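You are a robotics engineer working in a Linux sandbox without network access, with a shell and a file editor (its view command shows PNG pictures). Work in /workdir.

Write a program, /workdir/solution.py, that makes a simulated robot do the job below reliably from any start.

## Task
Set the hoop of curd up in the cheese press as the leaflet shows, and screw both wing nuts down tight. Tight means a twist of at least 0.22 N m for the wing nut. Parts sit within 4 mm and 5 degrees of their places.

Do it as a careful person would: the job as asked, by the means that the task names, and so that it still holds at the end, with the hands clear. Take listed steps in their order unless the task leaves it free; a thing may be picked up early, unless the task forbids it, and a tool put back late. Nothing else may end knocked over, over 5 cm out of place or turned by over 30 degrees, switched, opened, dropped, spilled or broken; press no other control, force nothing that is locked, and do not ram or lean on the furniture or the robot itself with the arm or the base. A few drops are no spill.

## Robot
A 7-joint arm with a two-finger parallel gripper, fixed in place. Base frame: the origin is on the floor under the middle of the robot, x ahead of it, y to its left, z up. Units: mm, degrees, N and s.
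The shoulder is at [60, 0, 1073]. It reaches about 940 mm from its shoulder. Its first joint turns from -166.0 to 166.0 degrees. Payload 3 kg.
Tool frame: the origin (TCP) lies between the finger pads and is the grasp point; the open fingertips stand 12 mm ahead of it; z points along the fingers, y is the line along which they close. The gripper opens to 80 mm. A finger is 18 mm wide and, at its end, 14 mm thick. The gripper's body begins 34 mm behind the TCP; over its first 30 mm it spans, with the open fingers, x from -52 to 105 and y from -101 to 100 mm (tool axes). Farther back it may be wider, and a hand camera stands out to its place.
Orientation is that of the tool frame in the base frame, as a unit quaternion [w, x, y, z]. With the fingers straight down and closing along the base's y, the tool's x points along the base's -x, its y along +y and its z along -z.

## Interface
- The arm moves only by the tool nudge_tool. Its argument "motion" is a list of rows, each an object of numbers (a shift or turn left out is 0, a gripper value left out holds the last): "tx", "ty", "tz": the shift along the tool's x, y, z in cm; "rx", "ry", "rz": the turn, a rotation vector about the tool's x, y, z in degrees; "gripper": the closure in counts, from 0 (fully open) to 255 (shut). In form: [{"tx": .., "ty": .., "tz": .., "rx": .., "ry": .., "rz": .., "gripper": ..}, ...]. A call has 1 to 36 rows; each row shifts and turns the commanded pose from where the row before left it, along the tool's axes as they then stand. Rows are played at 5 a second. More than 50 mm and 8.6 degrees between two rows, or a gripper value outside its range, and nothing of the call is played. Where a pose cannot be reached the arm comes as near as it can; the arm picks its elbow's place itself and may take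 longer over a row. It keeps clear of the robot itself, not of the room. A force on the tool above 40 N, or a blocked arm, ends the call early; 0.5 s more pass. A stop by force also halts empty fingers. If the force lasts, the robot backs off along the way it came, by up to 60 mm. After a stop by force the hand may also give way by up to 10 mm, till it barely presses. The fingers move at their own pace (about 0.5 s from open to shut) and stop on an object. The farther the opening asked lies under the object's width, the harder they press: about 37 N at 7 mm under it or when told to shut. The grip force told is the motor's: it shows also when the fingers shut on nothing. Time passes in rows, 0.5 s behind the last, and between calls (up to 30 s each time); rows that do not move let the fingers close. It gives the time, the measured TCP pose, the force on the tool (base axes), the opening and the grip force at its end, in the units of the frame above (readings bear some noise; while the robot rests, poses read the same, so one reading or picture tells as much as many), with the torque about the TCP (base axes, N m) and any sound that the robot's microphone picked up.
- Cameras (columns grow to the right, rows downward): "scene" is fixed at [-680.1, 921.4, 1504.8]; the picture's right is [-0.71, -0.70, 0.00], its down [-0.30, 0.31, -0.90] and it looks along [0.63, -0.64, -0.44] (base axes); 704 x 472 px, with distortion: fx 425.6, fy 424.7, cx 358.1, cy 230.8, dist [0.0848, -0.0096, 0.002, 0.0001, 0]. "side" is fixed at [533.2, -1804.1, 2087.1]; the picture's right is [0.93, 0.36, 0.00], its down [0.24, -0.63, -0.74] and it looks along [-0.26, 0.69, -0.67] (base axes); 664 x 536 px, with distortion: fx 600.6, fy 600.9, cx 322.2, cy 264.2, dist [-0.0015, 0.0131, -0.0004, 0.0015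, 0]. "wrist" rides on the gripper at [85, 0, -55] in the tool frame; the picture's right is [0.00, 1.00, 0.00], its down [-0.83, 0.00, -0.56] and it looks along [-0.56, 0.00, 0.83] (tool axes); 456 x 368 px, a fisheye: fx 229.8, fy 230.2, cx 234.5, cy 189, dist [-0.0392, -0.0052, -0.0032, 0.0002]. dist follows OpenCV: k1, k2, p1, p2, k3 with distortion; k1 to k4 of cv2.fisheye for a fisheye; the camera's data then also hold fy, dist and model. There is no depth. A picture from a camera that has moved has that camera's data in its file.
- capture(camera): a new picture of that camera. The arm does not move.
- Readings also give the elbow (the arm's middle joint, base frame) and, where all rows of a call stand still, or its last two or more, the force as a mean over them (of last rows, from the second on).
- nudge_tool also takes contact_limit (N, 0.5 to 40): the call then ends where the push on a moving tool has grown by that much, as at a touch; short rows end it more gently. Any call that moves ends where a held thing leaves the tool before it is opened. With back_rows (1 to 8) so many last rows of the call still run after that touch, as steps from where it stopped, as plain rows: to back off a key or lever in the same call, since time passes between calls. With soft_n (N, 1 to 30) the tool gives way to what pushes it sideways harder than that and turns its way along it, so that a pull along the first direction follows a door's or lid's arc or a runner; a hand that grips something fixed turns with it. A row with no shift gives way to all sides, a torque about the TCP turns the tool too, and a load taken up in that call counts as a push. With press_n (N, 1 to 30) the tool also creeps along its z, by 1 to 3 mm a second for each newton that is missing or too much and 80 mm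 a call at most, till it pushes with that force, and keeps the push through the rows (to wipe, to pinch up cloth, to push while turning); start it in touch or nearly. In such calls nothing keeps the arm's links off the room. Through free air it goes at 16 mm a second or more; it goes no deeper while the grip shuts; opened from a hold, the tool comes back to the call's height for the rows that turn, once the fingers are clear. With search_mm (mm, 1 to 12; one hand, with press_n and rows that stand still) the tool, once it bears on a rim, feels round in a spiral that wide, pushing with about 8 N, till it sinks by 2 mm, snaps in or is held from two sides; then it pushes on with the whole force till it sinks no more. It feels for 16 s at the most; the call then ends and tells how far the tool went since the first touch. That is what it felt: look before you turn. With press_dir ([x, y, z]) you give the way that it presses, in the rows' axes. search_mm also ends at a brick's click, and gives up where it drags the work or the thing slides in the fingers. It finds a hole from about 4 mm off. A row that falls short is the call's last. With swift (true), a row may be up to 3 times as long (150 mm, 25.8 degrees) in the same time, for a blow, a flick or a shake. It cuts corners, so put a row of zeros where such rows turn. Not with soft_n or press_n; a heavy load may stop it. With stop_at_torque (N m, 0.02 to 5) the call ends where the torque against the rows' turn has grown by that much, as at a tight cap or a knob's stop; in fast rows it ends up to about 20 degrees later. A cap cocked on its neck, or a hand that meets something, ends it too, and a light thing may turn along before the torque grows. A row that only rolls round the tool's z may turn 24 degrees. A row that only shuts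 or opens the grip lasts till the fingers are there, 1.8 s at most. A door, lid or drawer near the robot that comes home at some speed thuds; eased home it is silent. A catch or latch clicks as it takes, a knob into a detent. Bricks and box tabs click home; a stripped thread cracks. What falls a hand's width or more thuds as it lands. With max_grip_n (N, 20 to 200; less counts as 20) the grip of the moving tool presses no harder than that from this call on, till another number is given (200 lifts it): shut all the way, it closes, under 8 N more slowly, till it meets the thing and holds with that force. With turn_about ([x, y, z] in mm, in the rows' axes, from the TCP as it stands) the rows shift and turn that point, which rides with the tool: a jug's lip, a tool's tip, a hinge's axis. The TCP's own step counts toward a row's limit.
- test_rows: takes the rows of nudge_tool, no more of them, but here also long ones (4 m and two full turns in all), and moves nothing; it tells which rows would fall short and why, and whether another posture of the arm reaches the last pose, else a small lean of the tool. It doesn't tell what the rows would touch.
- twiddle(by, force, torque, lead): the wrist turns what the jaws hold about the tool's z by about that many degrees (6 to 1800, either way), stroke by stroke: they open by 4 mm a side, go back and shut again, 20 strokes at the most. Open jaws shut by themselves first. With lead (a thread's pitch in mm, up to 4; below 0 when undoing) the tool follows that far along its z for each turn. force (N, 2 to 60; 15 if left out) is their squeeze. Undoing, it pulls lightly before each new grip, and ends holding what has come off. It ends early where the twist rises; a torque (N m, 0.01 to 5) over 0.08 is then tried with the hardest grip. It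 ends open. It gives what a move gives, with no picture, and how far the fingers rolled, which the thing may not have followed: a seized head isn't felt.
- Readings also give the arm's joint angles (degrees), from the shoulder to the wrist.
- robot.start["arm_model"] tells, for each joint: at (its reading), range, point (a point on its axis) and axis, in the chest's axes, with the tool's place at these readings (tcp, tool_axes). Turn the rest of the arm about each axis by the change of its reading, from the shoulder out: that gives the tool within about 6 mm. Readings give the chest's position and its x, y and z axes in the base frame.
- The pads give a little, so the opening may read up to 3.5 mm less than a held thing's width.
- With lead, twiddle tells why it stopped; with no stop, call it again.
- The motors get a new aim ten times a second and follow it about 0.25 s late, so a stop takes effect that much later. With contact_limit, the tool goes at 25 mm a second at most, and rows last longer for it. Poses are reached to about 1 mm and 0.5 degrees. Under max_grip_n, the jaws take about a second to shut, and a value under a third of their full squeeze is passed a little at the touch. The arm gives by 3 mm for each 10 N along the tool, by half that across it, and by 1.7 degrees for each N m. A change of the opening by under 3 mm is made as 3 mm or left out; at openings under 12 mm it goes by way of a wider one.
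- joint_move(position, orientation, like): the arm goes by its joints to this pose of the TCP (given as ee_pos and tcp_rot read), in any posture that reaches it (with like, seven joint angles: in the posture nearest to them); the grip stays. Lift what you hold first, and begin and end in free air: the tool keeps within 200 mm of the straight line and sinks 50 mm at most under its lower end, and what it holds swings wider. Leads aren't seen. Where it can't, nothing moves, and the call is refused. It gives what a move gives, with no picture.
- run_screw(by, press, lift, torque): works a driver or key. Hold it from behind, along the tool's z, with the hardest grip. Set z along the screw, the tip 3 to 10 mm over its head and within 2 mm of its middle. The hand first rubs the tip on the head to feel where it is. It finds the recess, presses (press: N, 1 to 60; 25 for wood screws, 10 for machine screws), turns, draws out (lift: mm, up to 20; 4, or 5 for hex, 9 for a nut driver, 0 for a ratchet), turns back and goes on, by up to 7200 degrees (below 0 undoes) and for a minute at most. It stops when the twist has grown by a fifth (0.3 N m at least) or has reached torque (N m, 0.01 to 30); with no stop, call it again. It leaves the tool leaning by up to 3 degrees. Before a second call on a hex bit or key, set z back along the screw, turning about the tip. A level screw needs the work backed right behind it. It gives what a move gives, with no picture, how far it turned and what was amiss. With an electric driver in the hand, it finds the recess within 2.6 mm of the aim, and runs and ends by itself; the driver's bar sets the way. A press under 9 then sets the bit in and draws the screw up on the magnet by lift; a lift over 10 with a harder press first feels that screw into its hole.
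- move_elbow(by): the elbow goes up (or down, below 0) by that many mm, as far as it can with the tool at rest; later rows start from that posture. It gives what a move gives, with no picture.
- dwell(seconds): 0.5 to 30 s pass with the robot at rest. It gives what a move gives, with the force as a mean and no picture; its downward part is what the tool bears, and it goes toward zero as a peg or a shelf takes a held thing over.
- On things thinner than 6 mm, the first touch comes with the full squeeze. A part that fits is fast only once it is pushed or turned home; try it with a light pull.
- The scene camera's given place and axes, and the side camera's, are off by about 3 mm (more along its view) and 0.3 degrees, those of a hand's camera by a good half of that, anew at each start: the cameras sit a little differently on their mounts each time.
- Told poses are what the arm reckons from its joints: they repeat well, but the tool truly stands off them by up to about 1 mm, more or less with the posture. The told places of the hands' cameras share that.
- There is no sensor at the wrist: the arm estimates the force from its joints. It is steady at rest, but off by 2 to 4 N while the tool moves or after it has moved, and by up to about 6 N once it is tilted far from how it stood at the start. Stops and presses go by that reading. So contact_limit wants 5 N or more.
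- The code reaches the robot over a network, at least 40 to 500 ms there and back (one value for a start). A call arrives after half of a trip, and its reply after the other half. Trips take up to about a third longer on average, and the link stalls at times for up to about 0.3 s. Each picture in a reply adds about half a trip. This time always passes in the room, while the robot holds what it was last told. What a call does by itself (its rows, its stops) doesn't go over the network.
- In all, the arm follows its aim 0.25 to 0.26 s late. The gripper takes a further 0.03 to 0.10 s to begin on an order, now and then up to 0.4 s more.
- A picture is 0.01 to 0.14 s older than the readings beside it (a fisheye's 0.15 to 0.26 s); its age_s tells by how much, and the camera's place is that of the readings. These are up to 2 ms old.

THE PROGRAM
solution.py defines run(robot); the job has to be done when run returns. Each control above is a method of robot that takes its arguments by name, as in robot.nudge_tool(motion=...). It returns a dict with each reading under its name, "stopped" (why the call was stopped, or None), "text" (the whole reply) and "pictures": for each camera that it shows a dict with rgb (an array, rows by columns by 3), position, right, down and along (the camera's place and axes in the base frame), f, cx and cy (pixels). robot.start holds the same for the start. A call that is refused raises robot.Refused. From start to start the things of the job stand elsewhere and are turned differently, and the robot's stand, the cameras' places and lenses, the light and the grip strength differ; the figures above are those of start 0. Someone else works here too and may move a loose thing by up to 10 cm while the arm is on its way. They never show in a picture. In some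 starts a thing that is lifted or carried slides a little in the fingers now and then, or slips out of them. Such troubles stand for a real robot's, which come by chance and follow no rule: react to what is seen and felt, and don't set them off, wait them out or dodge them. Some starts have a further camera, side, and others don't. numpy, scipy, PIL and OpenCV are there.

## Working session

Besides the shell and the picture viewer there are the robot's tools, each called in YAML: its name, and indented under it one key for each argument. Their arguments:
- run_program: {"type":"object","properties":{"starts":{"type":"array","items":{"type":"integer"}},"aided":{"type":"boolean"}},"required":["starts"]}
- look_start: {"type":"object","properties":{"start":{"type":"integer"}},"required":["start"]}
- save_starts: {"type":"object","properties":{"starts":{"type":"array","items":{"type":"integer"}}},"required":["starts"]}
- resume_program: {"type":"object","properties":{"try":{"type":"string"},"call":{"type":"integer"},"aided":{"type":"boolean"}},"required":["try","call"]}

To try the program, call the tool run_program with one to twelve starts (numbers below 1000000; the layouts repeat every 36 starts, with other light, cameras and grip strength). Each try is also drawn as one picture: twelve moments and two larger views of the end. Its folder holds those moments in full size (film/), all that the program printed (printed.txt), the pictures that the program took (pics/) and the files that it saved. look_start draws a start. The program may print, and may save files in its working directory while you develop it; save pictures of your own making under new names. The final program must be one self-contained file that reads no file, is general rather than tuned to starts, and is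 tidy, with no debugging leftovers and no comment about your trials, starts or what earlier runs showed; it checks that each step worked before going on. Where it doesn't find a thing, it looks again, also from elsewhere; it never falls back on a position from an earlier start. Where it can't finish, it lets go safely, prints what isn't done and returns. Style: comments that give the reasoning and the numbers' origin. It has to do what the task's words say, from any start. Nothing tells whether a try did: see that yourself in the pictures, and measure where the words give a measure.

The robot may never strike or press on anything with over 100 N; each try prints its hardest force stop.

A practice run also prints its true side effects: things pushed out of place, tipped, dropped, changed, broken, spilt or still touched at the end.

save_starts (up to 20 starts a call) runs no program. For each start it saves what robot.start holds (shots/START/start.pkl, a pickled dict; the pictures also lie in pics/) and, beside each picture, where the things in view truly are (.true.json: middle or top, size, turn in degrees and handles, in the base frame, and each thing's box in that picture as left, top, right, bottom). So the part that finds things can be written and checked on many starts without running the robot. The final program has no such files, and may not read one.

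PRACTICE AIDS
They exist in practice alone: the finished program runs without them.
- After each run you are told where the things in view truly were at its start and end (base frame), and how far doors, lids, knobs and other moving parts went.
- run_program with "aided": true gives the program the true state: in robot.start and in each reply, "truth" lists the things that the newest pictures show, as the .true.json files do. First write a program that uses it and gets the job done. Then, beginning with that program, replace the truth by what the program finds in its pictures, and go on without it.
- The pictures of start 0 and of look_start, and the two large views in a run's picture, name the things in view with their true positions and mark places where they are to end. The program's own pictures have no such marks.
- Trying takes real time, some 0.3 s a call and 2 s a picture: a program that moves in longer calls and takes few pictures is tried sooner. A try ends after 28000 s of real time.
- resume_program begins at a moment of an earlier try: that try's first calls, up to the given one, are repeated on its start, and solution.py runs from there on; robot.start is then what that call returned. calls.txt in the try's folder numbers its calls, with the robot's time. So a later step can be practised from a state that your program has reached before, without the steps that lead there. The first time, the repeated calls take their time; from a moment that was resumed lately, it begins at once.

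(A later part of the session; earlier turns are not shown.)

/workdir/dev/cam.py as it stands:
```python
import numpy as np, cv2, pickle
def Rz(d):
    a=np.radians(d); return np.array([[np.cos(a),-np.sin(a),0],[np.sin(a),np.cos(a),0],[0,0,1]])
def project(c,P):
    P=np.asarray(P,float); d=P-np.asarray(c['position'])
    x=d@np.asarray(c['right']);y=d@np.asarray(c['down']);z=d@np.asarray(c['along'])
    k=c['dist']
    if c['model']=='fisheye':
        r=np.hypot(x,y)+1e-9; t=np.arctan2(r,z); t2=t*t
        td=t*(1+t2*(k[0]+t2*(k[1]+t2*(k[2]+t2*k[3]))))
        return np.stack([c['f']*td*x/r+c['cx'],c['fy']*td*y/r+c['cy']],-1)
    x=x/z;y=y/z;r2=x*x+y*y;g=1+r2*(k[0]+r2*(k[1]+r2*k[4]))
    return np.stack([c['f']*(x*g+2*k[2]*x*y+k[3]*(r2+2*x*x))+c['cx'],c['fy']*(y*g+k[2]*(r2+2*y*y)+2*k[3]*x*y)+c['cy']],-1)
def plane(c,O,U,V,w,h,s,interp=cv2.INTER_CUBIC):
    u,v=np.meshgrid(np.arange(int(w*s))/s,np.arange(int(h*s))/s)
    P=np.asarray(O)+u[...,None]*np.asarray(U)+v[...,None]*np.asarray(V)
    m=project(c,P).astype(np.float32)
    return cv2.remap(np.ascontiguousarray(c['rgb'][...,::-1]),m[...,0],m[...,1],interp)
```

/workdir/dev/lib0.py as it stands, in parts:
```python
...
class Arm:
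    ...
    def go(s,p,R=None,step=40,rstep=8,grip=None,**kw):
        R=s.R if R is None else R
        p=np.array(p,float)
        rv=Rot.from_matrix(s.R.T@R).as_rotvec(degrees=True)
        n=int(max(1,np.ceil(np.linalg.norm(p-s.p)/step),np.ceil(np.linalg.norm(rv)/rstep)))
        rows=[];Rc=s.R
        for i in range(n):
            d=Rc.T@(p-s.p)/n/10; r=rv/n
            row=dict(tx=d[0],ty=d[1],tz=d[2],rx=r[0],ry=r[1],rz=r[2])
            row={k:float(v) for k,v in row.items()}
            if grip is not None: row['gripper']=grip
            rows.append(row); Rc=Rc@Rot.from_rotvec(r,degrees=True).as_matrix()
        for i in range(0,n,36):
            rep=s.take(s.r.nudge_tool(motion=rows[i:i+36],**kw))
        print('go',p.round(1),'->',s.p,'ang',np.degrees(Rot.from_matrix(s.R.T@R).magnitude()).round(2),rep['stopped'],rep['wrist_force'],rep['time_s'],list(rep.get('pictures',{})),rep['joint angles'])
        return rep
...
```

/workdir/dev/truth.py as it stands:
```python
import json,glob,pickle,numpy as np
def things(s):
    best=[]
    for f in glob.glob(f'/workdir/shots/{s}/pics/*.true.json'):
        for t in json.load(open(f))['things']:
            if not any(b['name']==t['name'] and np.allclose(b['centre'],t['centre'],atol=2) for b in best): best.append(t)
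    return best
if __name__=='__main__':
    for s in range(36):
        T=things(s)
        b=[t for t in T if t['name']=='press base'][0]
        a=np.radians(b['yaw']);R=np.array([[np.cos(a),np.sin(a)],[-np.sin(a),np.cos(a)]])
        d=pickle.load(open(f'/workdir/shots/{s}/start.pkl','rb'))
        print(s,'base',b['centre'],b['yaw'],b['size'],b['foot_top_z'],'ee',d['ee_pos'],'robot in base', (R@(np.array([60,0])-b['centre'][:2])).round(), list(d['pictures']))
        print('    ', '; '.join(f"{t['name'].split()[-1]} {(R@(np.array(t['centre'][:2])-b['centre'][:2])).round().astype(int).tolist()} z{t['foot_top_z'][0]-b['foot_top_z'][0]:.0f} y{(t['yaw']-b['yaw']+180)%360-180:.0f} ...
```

View /workdir/view/a.png

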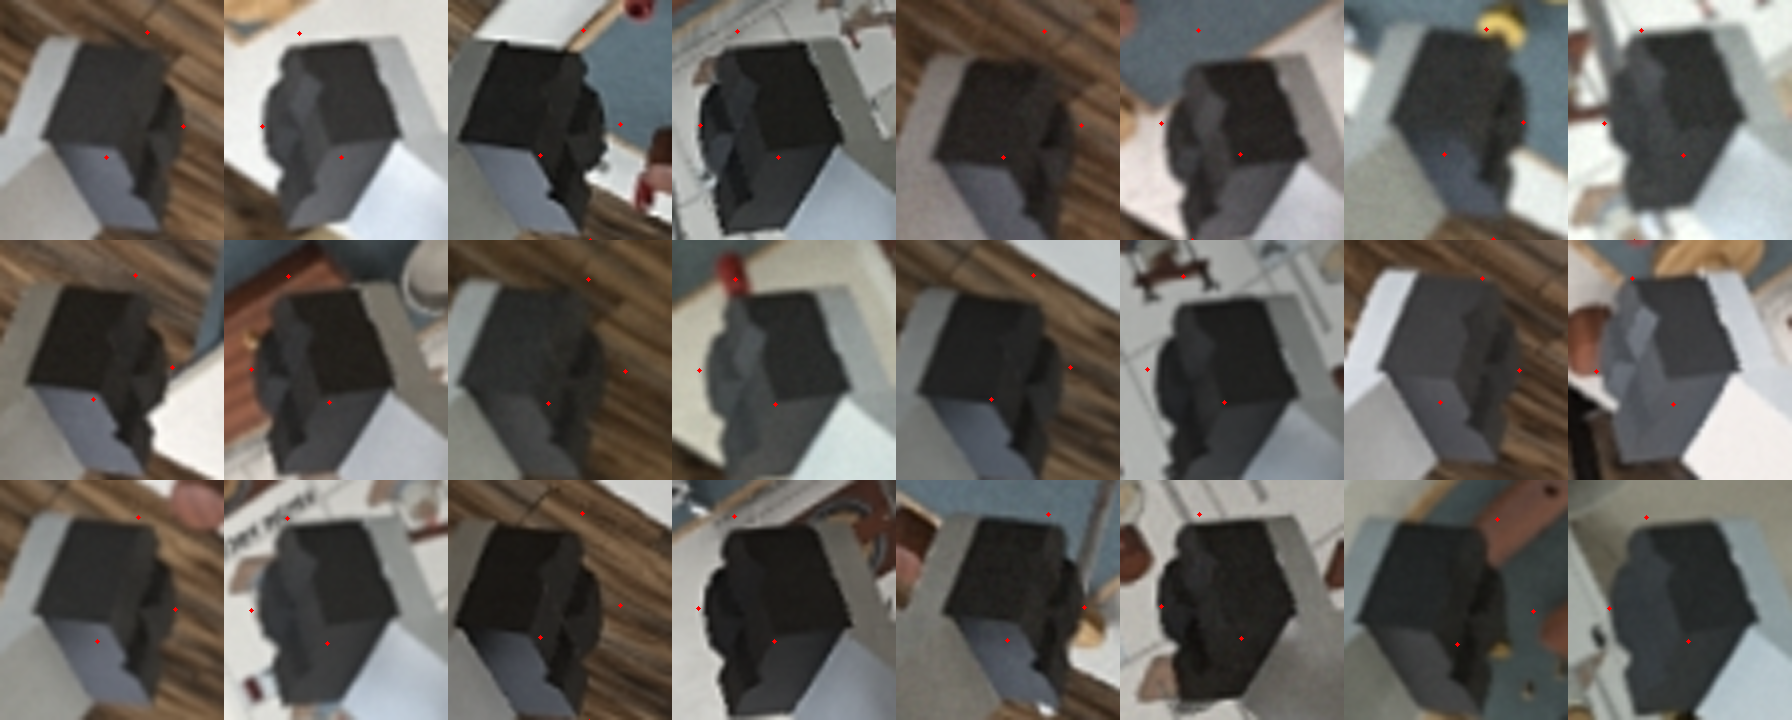

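```bash
mkdir -p /workdir/src; cd /workdir; cat > src/10_geometry.py <<'E'
import itertools

import cv2
import numpy as np
from scipy.spatial.transform import Rotation

X, Y, Z = np.eye(3)


# ---------------------------------------------------------------- geometry

def unit(v):
    v = np.asarray(v, float)
    return v / (np.linalg.norm(v, axis=-1, keepdims=True) + 1e-12)


def norm(v):
    return float(np.linalg.norm(v))


def turn(axis, degrees):
    return Rotation.from_rotvec(unit(axis) * degrees, degrees=True).as_matrix()


def rotvec(R):
    return Rotation.from_matrix(R).as_rotvec(degrees=True)


def from_rotvec(v):
    return Rotation.from_rotvec(v, degrees=True).as_matrix()


def angle(a, b):
    return float(np.degrees(np.arccos(np.clip(unit(a) @ unit(b), -1, 1))))


def swing(a, b):
    """The smallest rotation that takes direction a to direction b."""
    axis = np.cross(a, b)
    if norm(axis) < 1e-9:
        axis = np.cross(a, X if abs(unit(a)[0]) < 0.9 else Y)
    return turn(axis, angle(a, b))


def heading(v):
    return float(np.degrees(np.arctan2(v[1], v[0])))


def level(v):
    return np.array([v[0], v[1], 0.0])


class Pose:
    """A place p and a rotation R; @ chains poses or maps points."""

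    def __init__(self, p=(0, 0, 0), R=np.eye(3)):
        self.p, self.R = np.array(p, float), np.array(R, float)

    def __matmul__(self, other):
        if isinstance(other, Pose):
            return Pose(self.R @ other.p + self.p, self.R @ other.R)
        return np.asarray(other, float) @ self.R.T + self.p

    def __add__(self, shift):
        return Pose(self.p + shift, self.R)

    def inv(self):
        return Pose(-self.R.T @ self.p, self.R.T)

    def moved(self, d):
        """Shifted by d[:3] and turned about its own origin by the rotation vector d[3:]."""
        return Pose(self.p + d[:3], from_rotvec(d[3:]) @ self.R)

    def toward(self, other, share):
        return self.moved(share * self.gap_to(other))

    def gap_to(self, other):
        return np.r_[other.p - self.p, rotvec(other.R @ self.R.T)]

    @property
    def axis(self):
        return self.R[:, 2]


class Solid:
    """A flat outline that is either spun about z (as r, z pairs) or given a thickness along z."""

    CELL = 0.25     # mm per cell of the outline's raster

    def __init__(self, outline, depth=None, at=Pose(), faint=()):
        self.outline, self.depth, self.at, self.faint = np.array(outline, float), depth, at, faint
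        self.to_local = at.inv()
        low, high = self.outline.min(0), self.outline.max(0)
        self.origin = low - 2 * self.CELL
        cells = (self.outline - self.origin) / self.CELL
        self.raster = np.zeros(np.ceil(cells.max(0)[::-1]).astype(int) + 3, np.uint8)
        cv2.fillPoly(self.raster, [np.round(cells * 8).astype(np.int32)], 1, shift=3)
        if depth is None:
            self.low, self.high = np.array([-high[0], -high[0], low[1]]), np.array([high[0], high[0], high[1]])
        else:
            self.low, self.high = np.r_[low, depth[0]], np.r_[high, depth[1]]

    def contains(self, q):
        """For points in the solid's own axes."""
        flat = (np.hypot(q[..., 0], q[..., 1]), q[..., 2]) if self.depth is None else (q[..., 0], q[..., 1])
        i, j = (np.clip((flat[k] - self.origin[k]) / self.CELL + 0.5, 0, self.raster.shape[1 - k] - 1).astype(int)
                for k in (0, 1))
        return (self.raster[j, i] > 0) & (q[..., 2] >= self.low[2]) & (q[..., 2] <= self.high[2])

    def hides(self, eye, points):
        """Which points the solid hides from the eye: their rays are sampled where they cross its box."""
        eye, points = self.to_local @ eye, self.to_local @ points
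        ray = eye - points + 1e-9
        a, b = (self.low - points) / ray, (self.high - points) / ray
        length = np.linalg.norm(ray, axis=1)
        first = np.maximum(np.minimum(a, b).max(1), 1.0 / length)    # a point doesn't hide itself
        last = np.minimum(np.maximum(a, b).min(1), 1)
        hidden = first < last
        if hidden.any():
            steps = int(np.clip(((last - first) * length)[hidden].max() / 0.8, 4, 120))
            t = first[hidden, None] + (last - first)[hidden, None] * np.linspace(0, 1, steps)
            hidden[hidden] = self.contains(points[hidden, None] + t[..., None] * ray[hidden, None]).any(1)
        return hidden

    def edges(self, eye, step):
        """Points on the rims and outlines that may show from the eye, with their tangents.

        The third array holds the same points a hair off the surface, for the test of what is hidden."""
        eye = self.to_local @ eye
        out = self.outline
        ahead = np.roll(out, -1, 0)
        area = np.sum(out[:, 0] * ahead[:, 1] - out[:, 1] * ahead[:, 0])
        normals = unit((ahead - out)[:, ::-1] * [1, -1]) * np.sign(area)
        corners = unit(normals + np.roll(normals, 1, 0))
        found = []

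        def line(a, b, off):
            count = max(1, int(norm(b - a) / step))
            points = a + (b - a) * ((np.arange(count) + 0.5) / count)[:, None]
            found.append((points, np.tile(unit(b - a), (count, 1)), points + 0.5 * off))

        for k, (a, b, n, c) in enumerate(zip(out, ahead, normals, corners)):
            if self.depth is None:
                if a[0] > 0 and k not in self.faint:
                    t = np.linspace(0, 2 * np.pi, max(12, int(6.3 * a[0] / step)), endpoint=False)
                    radial = np.c_[np.cos(t), np.sin(t), 0 * t]
                    points = a[0] * radial + a[1] * Z
                    found.append((points, np.cross(Z, radial), points + 0.5 * (c[0] * radial + c[1] * Z)))
                if n[0] > 0.5:
                    # The outline of a cone runs where its normal is square to the line of sight.
                    cosine = (a[0] - n[1] * (eye[2] - a[1]) / n[0]) / (np.hypot(eye[0], eye[1]) + 1e-9)
                    for side in (-1, 1) if abs(cosine) < 1 else ():
                        t = np.arctan2(eye[1], eye[0]) + side * np.arccos(cosine)
                        radial = np.array([np.cos(t), np.sin(t), 0])
                        line(a[0] * radial + a[1] * Z, b[0] * radial + b[1] * Z, radial)
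            else:
                for z, side in zip(self.depth, (-1, 1)):
                    line(np.r_[a, z], np.r_[b, z], unit(np.r_[n, side]))
                if n @ normals[k - 1] < 0.3:
                    line(np.r_[a, self.depth[0]], np.r_[a, self.depth[1]], np.r_[c, 0])
        points, tangents, lifted = (np.vstack(column) for column in zip(*found))
        return self.at @ points, tangents @ self.at.R.T, self.at @ lifted


def box(x, y, z):
    return Solid([(x[0], y[0]), (x[1], y[0]), (x[1], y[1]), (x[0], y[1])], depth=z)


def tube(outer, inner, low, high, x=0.0, y=0.0):
    return Solid([(inner, low), (outer, low), (outer, high), (inner, high)], at=Pose((x, y, 0)))
E
cat > dev/meas.py <<'E'
import sys,pickle; sys.path.insert(0,'/workdir/dev')
exec(open('/workdir/src/10_geometry.py').read())
from scipy.optimize import least_squares
class V:
    def __init__(s,f):
        d=pickle.load(open(f,'rb')); c=d['pictures']['wrist']; s.c=c; s.name=f
        s.tool=Pose(d['ee'],d['R']); s.cam=Pose(c['position'],Rotation.from_matrix(np.array([c['right'],c['down'],c['along']]).T).as_matrix())
        s.img=cv2.GaussianBlur(c['rgb'].astype(np.float32),(0,0),0.6)
    def eye(s,he): return s.cam@Pose(he[:3],from_rotvec(he[3:]))
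    def proj(s,P,he):
        q=s.eye(he).inv()@P; c=s.c;k=c['dist']
        r=np.hypot(q[:,0],q[:,1])+1e-9;t=np.arctan2(r,q[:,2]);t2=t*t
        td=t*(1+t2*(k[0]+t2*(k[1]+t2*(k[2]+t2*k[3]))))
        return np.c_[c['f']*td*q[:,0]/r+c['cx'],c['fy']*td*q[:,1]/r+c['cy']]
def edges(solids,eye,step=2):
    E=[s.edges(eye,step) for s in solids]
    return [np.vstack(c) for c in zip(*E)]
def visible(v,solids,pose,he,step=2):
    e=pose.inv()@v.eye(he).p
    P,T,L=edges(solids,e,step); ok=np.ones(len(P),bool)
    for s in solids: ok&=~s.hides(e,L)
    uv=v.proj(pose@P,he)
    ok&=(np.hypot(uv[:,0]-234,uv[:,1]-189)<225)&(uv[:,1]>4)&(uv[:,1]<325)&(uv[:,0]>4)&(uv[:,0]<451)
    ok&=~((uv[:,1]>240)&(abs(uv[:,0]-234)>70))
    return P,T,ok
def draw(v,items,he,zoom=5,half=60,step=2):
    pts=[]
    for solids,pose in items:
        P,T,ok=visible(v,solids,pose,he,step); pts.append(v.proj(pose@P[ok],he))
    pts=np.vstack(pts)
    c=((pts.min(0)+pts.max(0))/2).astype(int); h=int(max(np.ptp(pts,axis=0))/2+8); z=440/(2*h)
    M=np.array([[z,0,-(c[0]-h)*z],[0,z,-(c[1]-h)*z]])
    im=cv2.warpAffine(np.ascontiguousarray(v.c['rgb'][...,::-1]),M,(440,440),flags=cv2.INTER_CUBIC)
    for u in pts@M[:,:2].T+M[:,2]: cv2.circle(im,(int(u[0]*8),int(u[1]*8)),8,(0,255,0),-1,cv2.LINE_AA,3)
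    return im
def sheet(ims,name,w=4):
    while len(ims)%w: ims.append(ims[0]*0)
    cv2.imwrite(f'/workdir/view/{name}.png',np.vstack([np.hstack(ims[i:i+w]) for i in range(0,len(ims),w)]))
def solve(model,par,free,pairs,ranges=(6,4,3,2,1.5,1.5),prior={}):
    """model(par)-> {name:(solids,pose)}; pairs [(view,name)]"""
    par=dict(par); hek=['h0','h1','h2','h3','h4','h5']; p0=dict(par)
    for rg in ranges:
        M=model(par); he=np.array([par[k] for k in hek]); rows=[]
        for v,n in pairs:
            P,T,ok=visible(v,*M[n],he); pose=M[n][1]
            if ok.sum()<3: continue
            P=P[ok];uv=v.proj(pose@P,he);t=unit(v.proj(pose@(P+T[ok]*.1),he)-uv);nn=t[:,::-1]*[1,-1]
            s=np.arange(-rg-1,rg+1.01,.25); m=(uv[:,None]+s[None,:,None]*nn[:,None]).astype(np.float32)
            pr=cv2.remap(v.img,m[...,0],m[...,1],cv2.INTER_CUBIC); g=np.linalg.norm(pr[:,4:]-pr[:,:-4],axis=2); s=s[2:-2]
            pk=np.zeros_like(g); pk[:,1:-1]=g[:,1:-1]*((g[:,1:-1]>=g[:,2:])&(g[:,1:-1]>g[:,:-2]))
            j=(np.sqrt(pk)*np.exp(-(s/rg)**2)).argmax(1); w=np.clip((pk[np.arange(len(j)),j]-5)/20,0,1)
            rows.append((v,n,ok,uv,nn,s[j],w,P))
        def res(q,he):
            M2=model(q); out=[]
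            for v,n,ok,uv,nn,d,w,P0 in rows:
                e=M[n][1].inv()@v.eye(he).p
                P=edges(M2[n][0],e)[0]
                P=P[ok] if len(P)==len(ok) else None
                if P is None: return None
                out.append(((v.proj(M2[n][1]@P,he)-uv)*nn).sum(1))
            return np.concatenate(out)
        d=np.concatenate([r[5] for r in rows]);w=np.concatenate([r[6] for r in rows]);J=[];r0=res(par,he)
        for k in free:
            for e in (.002,-.002):
                q=dict(par);q[k]+=e;r=res(q,np.array([q[k] for k in hek]))
                if r is not None: J.append((r-r0)/e);break
        J=np.array(J).T;x=np.zeros(len(free)); L=np.array([1/prior.get(k,3.)**2 for k in free])
        for it in range(8):
            ww=w/(1+((d-J@x)/(rg/3))**2)**2*.3
            H=J.T@(J*ww[:,None])+np.diag(L); x=np.linalg.solve(H,J.T@(ww*d)+L*np.array([p0[k]-par[k] for k in free]))
        for k,dx in zip(free,x): par[k]+=dx
    print('rms',np.sqrt(np.average((d-J@x)**2,weights=ww)).round(2),' '.join(f'{k}={par[k]:.2f}' for k in free))
    return par
E
cat > dev/m1.py <<'E'
from meas import *
W={n:V(f'/workdir/runs/005_start0/{n}.pkl') for n in 'nut1 nut2 nut3 spring1 spring2 collar1 block1 block2 foll1 rod1 rod2 bar2 bar1 cup1 hoop1 hoop2 pan1 base1'.split()}
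par=dict(h0=0,h1=0,h2=0,h3=0,h4=0,h5=0,bh=22,rod=85,rr=4,pin=42,pinr=3,pinh=8,
 p0=52,p1=57,pw=1.5,pf=2,c0=47,c1=49,cw=2.5,cf=3,hr=44.5,hw=2.5,hc=60,fh=12,fk=12,hole=5,si=5.5,ci=4.5,z=752.)
pos=dict(base=(449,485,-45),pan=(346,637,0),cup=(227,504,0),hoop=(186,651,0),foll=(675,322,0),block=(647,226,0),bar=(378,357,-45),spring=(565,251,0),collar=(541,287,0),collar2=(502,325,0))
for k,v in pos.items(): par.update({k+'x':v[0],k+'y':v[1],k+'a':v[2]})
def model(q):
    S=dict(base=[box((-105,105),(-62,62),(0,q['bh']))]+[tube(q['rr'],0,q['bh']+6,220,s*q['rod']) for s in(-1,1)]+[tube(q['pinr'],0,q['bh'],q['bh']+q['pinh'],a*q['pin'],b*q['pin']) for a in(-1,1) for b in(-1,1)],
     pan=[Solid([(0,0),(q['p0'],0),(q['p1'],17),(q['p1']-q['pw'],17),(q['p0']-q['pw'],q['pf']),(0,q['pf'])])],
     cup=[Solid([(0,0),(q['c0'],0),(q['c1'],28),(q['c1']-q['cw'],28),(q['c0']-q['cw'],q['cf']),(0,q['cf'])])],
     hoop=[Solid([(0,0),(q['hr'],0),(q['hr'],90),(q['hr']-q['hw'],90),(q['hr']-q['hw'],q['hc']),(0,q['hc'])])],
     foll=[Solid([(0,0),(40.5,0),(40.5,q['fh']),(q['fk'],q['fh']),(q['fk'],40),(0,40)])],block=[tube(22,0,0,36)],
     bar=[box((-100,100),(-15,15),(0,18))]+[tube(q['hole'],0,17.9,18,s*q['rod']) for s in(-1,1)],spring=[tube(9,q['si'],0,30)],collar=[tube(12,q['ci'],12,20)],collar2=[tube(12,q['ci'],12,20)])
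    return {k:(S[k],Pose((q[k+'x'],q[k+'y'],q['z']),turn(Z,q[k+'a']))) for k in S}
pairs=[(W[v],n) for n,vs in dict(base='base1 pan1 hoop1',pan='pan1 hoop1 hoop2',cup='cup1 hoop1 hoop2',hoop='hoop1 hoop2 pan1',foll='foll1 base1',block='block1 block2',bar='bar1 bar2 base1',spring='spring1 spring2 collar1',collar='collar1 spring1 spring2 bar1',collar2='collar1 bar1 base1').items() for v in vs.split()]
hk=[f'h{i}' for i in range(6)]
pr={k+c:.3 for k in pos for c in 'xya'}; pr.update(h3=.2,h4=.2,h5=.2,z=.2)
par=solve(model,par,hk+['bh','rod','pin','p0','p1','c0','c1','hc','fh','fk'],pairs,ranges=(8,6,4,3),prior=pr)
par=solve(model,par,[k for k in par if not(k.endswith('a') and k not in('basea','bara'))],pairs,ranges=(3,2,2,1.5,1.5),prior=pr)
pickle.dump(par,open('/workdir/dev/par0.pkl','wb'))
he=np.array([par[k] for k in hk]);M=model(par)
sheet([draw(W[v],[M[n]],he,step=3) for n,v in [x.split(':') for x in 'base:base1 base:pan1 pan:pan1 cup:cup1 hoop:hoop1 foll:foll1 bar:bar1 spring:spring1 collar:collar1 block:block2 pan:cup1 base:rod2'.split()]],'a')
E
cd dev; time python3 m1.py
```

```text
Traceback (most recent call last):
  File "/workdir/dev/m1.py", line 18, in <module>
    par=solve(model,par,hk+['bh','rod','pin','p0','p1','c0','c1','hc','fh','fk'],pairs,ranges=(8,6,4,3),prior=pr)
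  File "/workdir/dev/meas.py", line 69, in solve
    ww=w/(1+((d-J@x)/(rg/3))**2)**2*.3
                ~^~
ValueError: matmul: Input operand 1 has a mismatch in its core dimension 0, with gufunc signature (n?,k),(k,m?)->(n?,m?) (size 16 is different from 14)

real	0m1.124s
user	0m1.047s
sys	0m0.148s
```

View /workdir/view/a.png

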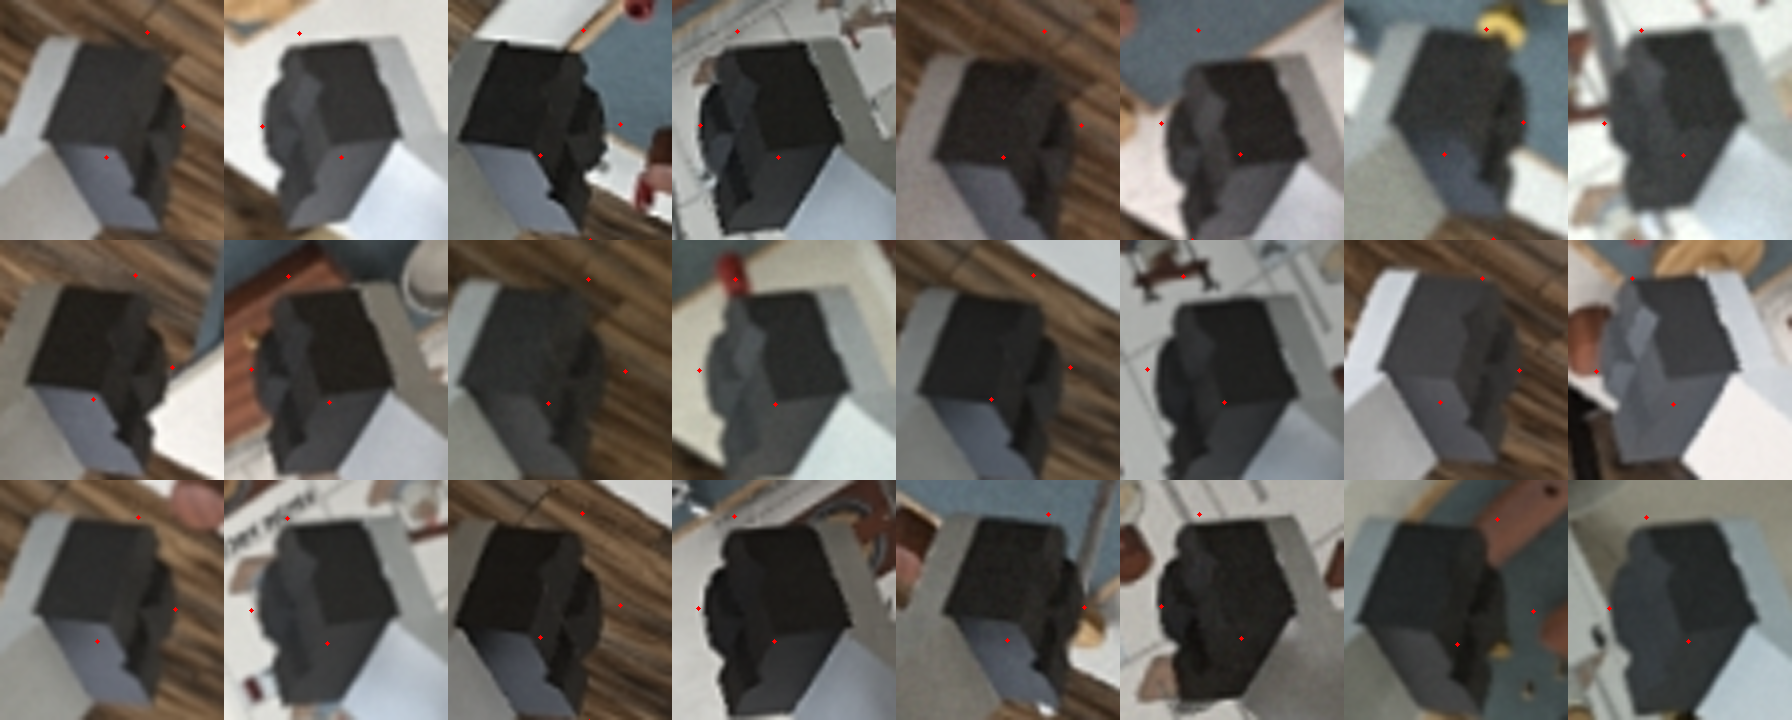

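```bash
cd /workdir/dev; sed -i 's/    par=dict(par); hek=/    par={k:v+np.random.uniform(-.05,.05) for k,v in par.items()}; hek=/' meas.py; time python3 m1.py
```

```text
rms 0.55 h0=-0.28 h1=-0.79 h2=-1.15 h3=0.08 h4=0.25 h5=0.02 bh=23.04 rod=82.25 pin=41.97 p0=53.58 p1=58.11 c0=49.37 c1=48.49 hc=54.64 fh=13.09 fk=11.27
rms 0.28 h0=0.05 h1=-0.71 h2=-0.77 h3=0.15 h4=0.20 h5=0.05 bh=22.63 rod=82.34 rr=3.78 pin=41.86 pinr=2.46 pinh=11.03 p0=51.39 p1=57.40 pw=0.01 pf=2.44 c0=48.97 c1=48.56 cw=3.08 cf=2.78 hr=44.35 hw=2.27 hc=52.70 fh=13.23 fk=11.34 hole=4.53 si=5.96 ci=4.48 z=751.88 basex=449.03 basey=484.68 basea=-45.01 panx=346.06 pany=637.32 cupx=226.57 cupy=503.65 hoopx=186.07 hoopy=650.91 follx=674.95 folly=322.13 blockx=647.05 blocky=226.09 barx=378.13 bary=357.09 bara=-44.93 springx=565.01 springy=251.06 collarx=541.03 collary=286.95 collar2x=502.02 collar2y=325.03
real	0m8.244s
user	0m8.859s
sys	0m0.122s
```

View /workdir/view/a.png

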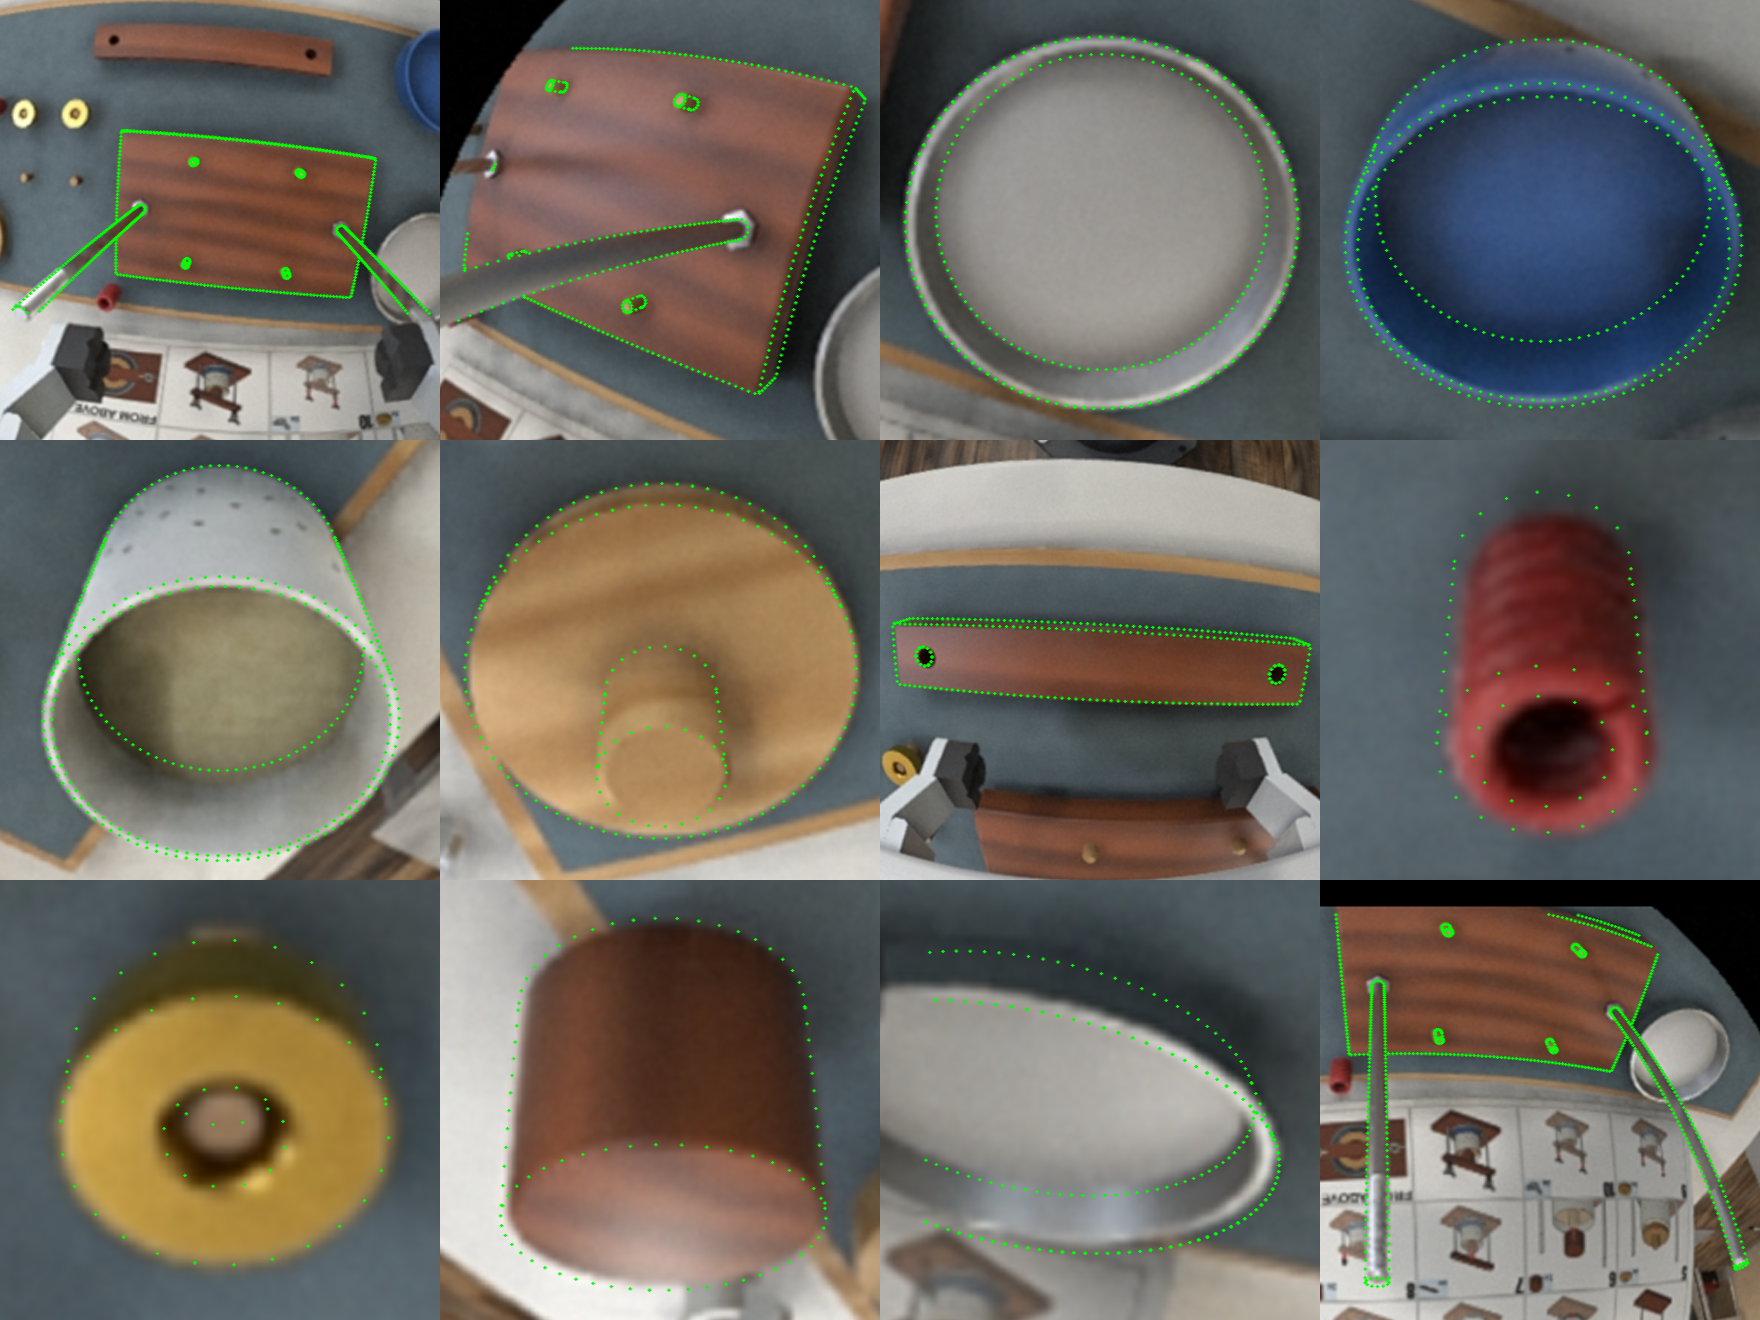

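```bash
cd /workdir
python3 -c "
import sys; sys.path.insert(0,'dev')
from truth import *
def D(q4): 
    a,b=np.hypot(316,82.5),np.hypot(384,82.5); return np.sqrt(a*a+b*b+2*a*b*np.cos(np.radians(q4-26.75)))
print([(q,round(D(q),1)) for q in (27,32,35,40,45,50)])
for s in range(36):
    o=[]
    for t in things(s):
        if t['name'] in('leaflet','parts board','press base'): continue
        p=np.array(t.get('handles',[t['centre']])[0] if 'foll' in t['name'] else t['centre']); r=np.hypot(p[0]-60,p[1]); z=p[2]+3-1073
        for L in range(0,80):
            a=np.radians(L); w=np.array([r-207*np.sin(a)-88.2*np.cos(a),z+207*np.cos(a)-88.2*np.sin(a)])
            if np.linalg.norm(w)<D(38): break
        if L>0: o.append(f\"{t['name'].split()[-1]}{'*' if t['tilt']>45 else ''} r{r:.0f} L{L}\")
    if o: print(s,'; '.join(o))
"
```

```text
[(27, np.float64(719.4)), (32, np.float64(718.6)), (35, np.float64(717.5)), (40, np.float64(714.6)), (45, np.float64(710.3)), (50, np.float64(704.7))]
1 disc r864 L23; spring r831 L12
2 disc r891 L43
4 pan r807 L4
6 disc r835 L12
8 disc r800 L1
9 pan r807 L4; hoop r810 L3
11 disc r807 L3; spring r867 L27
12 spring r834 L13
13 disc r851 L18
17 nut r836 L14
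22 block r801 L2
23 hoop r826 L8
24 disc r801 L1
25 disc r814 L5
26 disc r834 L12
27 spring* r843 L17; nut r849 L19
29 disc r889 L39; spring r835 L12
30 disc r878 L30; nut r830 L12
31 disc r866 L24; nut r796 L1
33 disc r809 L3
34 disc r803 L2
35 disc r850 L17; nut r853 L20
```

```bash
cd /workdir/dev; cat > m2.py <<'E'
from meas import *
import cam
ims=[]
for i in [0,2,4,5]:
    d=pickle.load(open(f'../runs/005_start0/hand{i}.pkl','rb')); c=d['pictures']['scene']; T=Pose(d['ee'],d['R'])
    z=3.; u0=cam.project(c,T@np.array([0,0,-80.]))-[100,100]
    im=cv2.warpAffine(np.ascontiguousarray(c['rgb'][...,::-1]),np.array([[z,0,-u0[0]*z],[0,z,-u0[1]*z]]),(600,600),flags=cv2.INTER_CUBIC)
    def bx(x,y,zz,P=Pose(),col=(0,255,0)):
        C=np.array(list(itertools.product(x,y,zz)),float); uv=(cam.project(c,T@(P@C))-u0)*z
        for a in range(8):
            for b in (1,2,4):
                if a<a^b: cv2.line(im,tuple(uv[a].astype(int)),tuple(uv[a^b].astype(int)),col,1)
    bx((-31,31),(-102,102),(-125,-34)); bx((-52,-25),(-16,16),(-78,-38),col=(0,0,255))
    bx((-16,16),(-16,16),(-28,0),Pose((85,0,-55),turn(Y,-34.2)),col=(255,255,0))
    ims.append(im)
sheet(ims,'a',2)
par=pickle.load(open('par0.pkl','rb')); he=np.array([par[f'h{i}'] for i in range(6)])
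W={n:V(f'/workdir/runs/005_start0/{n}.pkl') for n in 'nut1 nut2 nut3 g60 g120 g180 g240 spring1 spring2 collar1 bar1 pan1 hoop1 hoop2 cup1 base1 rod1 rod2'.split()}
par.update(x=624,y=147,a=88,n0=10,n1=8.5,nh=14,ni=4,t=2,w0=5,w1=16,w2=4,w3=23.5,w4=15,w5=23,w6=21,w7=18,w8=23,w9=11,w10=21)
def model(q):
    wing=lambda s:Solid([(s*8,q['w0']-2),(s*q['w1'],q['w2']+3),(s*q['w3'],q['w4']),(s*q['w5'],q['w6']),(s*q['w7'],q['w8']),(s*q['w9'],q['w10']),(s*6,14)],depth=(-q['t'],q['t']),at=Pose(R=turn(X,90)))
    return dict(nut=([Solid([(q['ni'],0),(q['n0'],0),(q['n1'],q['nh']),(q['ni'],q['nh'])]),wing(1),wing(-1)],Pose((q['x'],q['y'],740),turn(Z,q['a']))))
pairs=[(W[v],'nut') for v in('nut1','nut2','nut3')]
q=solve(model,par,'x y a n0 n1 nh ni t w0 w1 w2 w3 w4 w5 w6 w7 w8 w9 w10'.split(),pairs,ranges=(4,3,3,2,2,1.5),prior=dict(x=.3,y=.3,a=.5))
ims=[draw(v,[model(q)['nut']],he,step=1) for v,_ in pairs]
# fingers, rectified on the plane x=+8.75 of the tool
for n in ['g60','g120','g180','g240']:
    v=W[n]; yy,zz=np.meshgrid(np.arange(440)/5-44,np.arange(440)/5-60)
    P=np.c_[np.full(yy.size,8.75),yy.ravel(),zz.ravel()]
    m=v.proj(v.tool@P,he).reshape(440,440,2).astype(np.float32)
    im=cv2.remap(np.ascontiguousarray(v.c['rgb'][...,::-1]),m[...,0],m[...,1],cv2.INTER_CUBIC)
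    im=(255*(im/255.)**.7).astype(np.uint8)
    for a in range(20,440,50):
        for b in range(0,440,50): cv2.circle(im,(a,b),1,(0,255,0) if (a,b)!=(220,300) else (0,0,255),-1)
    ims.append(im)
sheet(ims,'b')
E
python3 m2.py
```

```text
rms 0.29 x=624.03 y=146.93 a=88.05 n0=9.53 n1=8.13 nh=13.02 ni=3.66 t=2.14 w0=4.89 w1=15.43 w2=4.35 w3=23.10 w4=15.47 w5=23.27 w6=21.08 w7=17.70 w8=22.96 w9=11.73 w10=20.64
```

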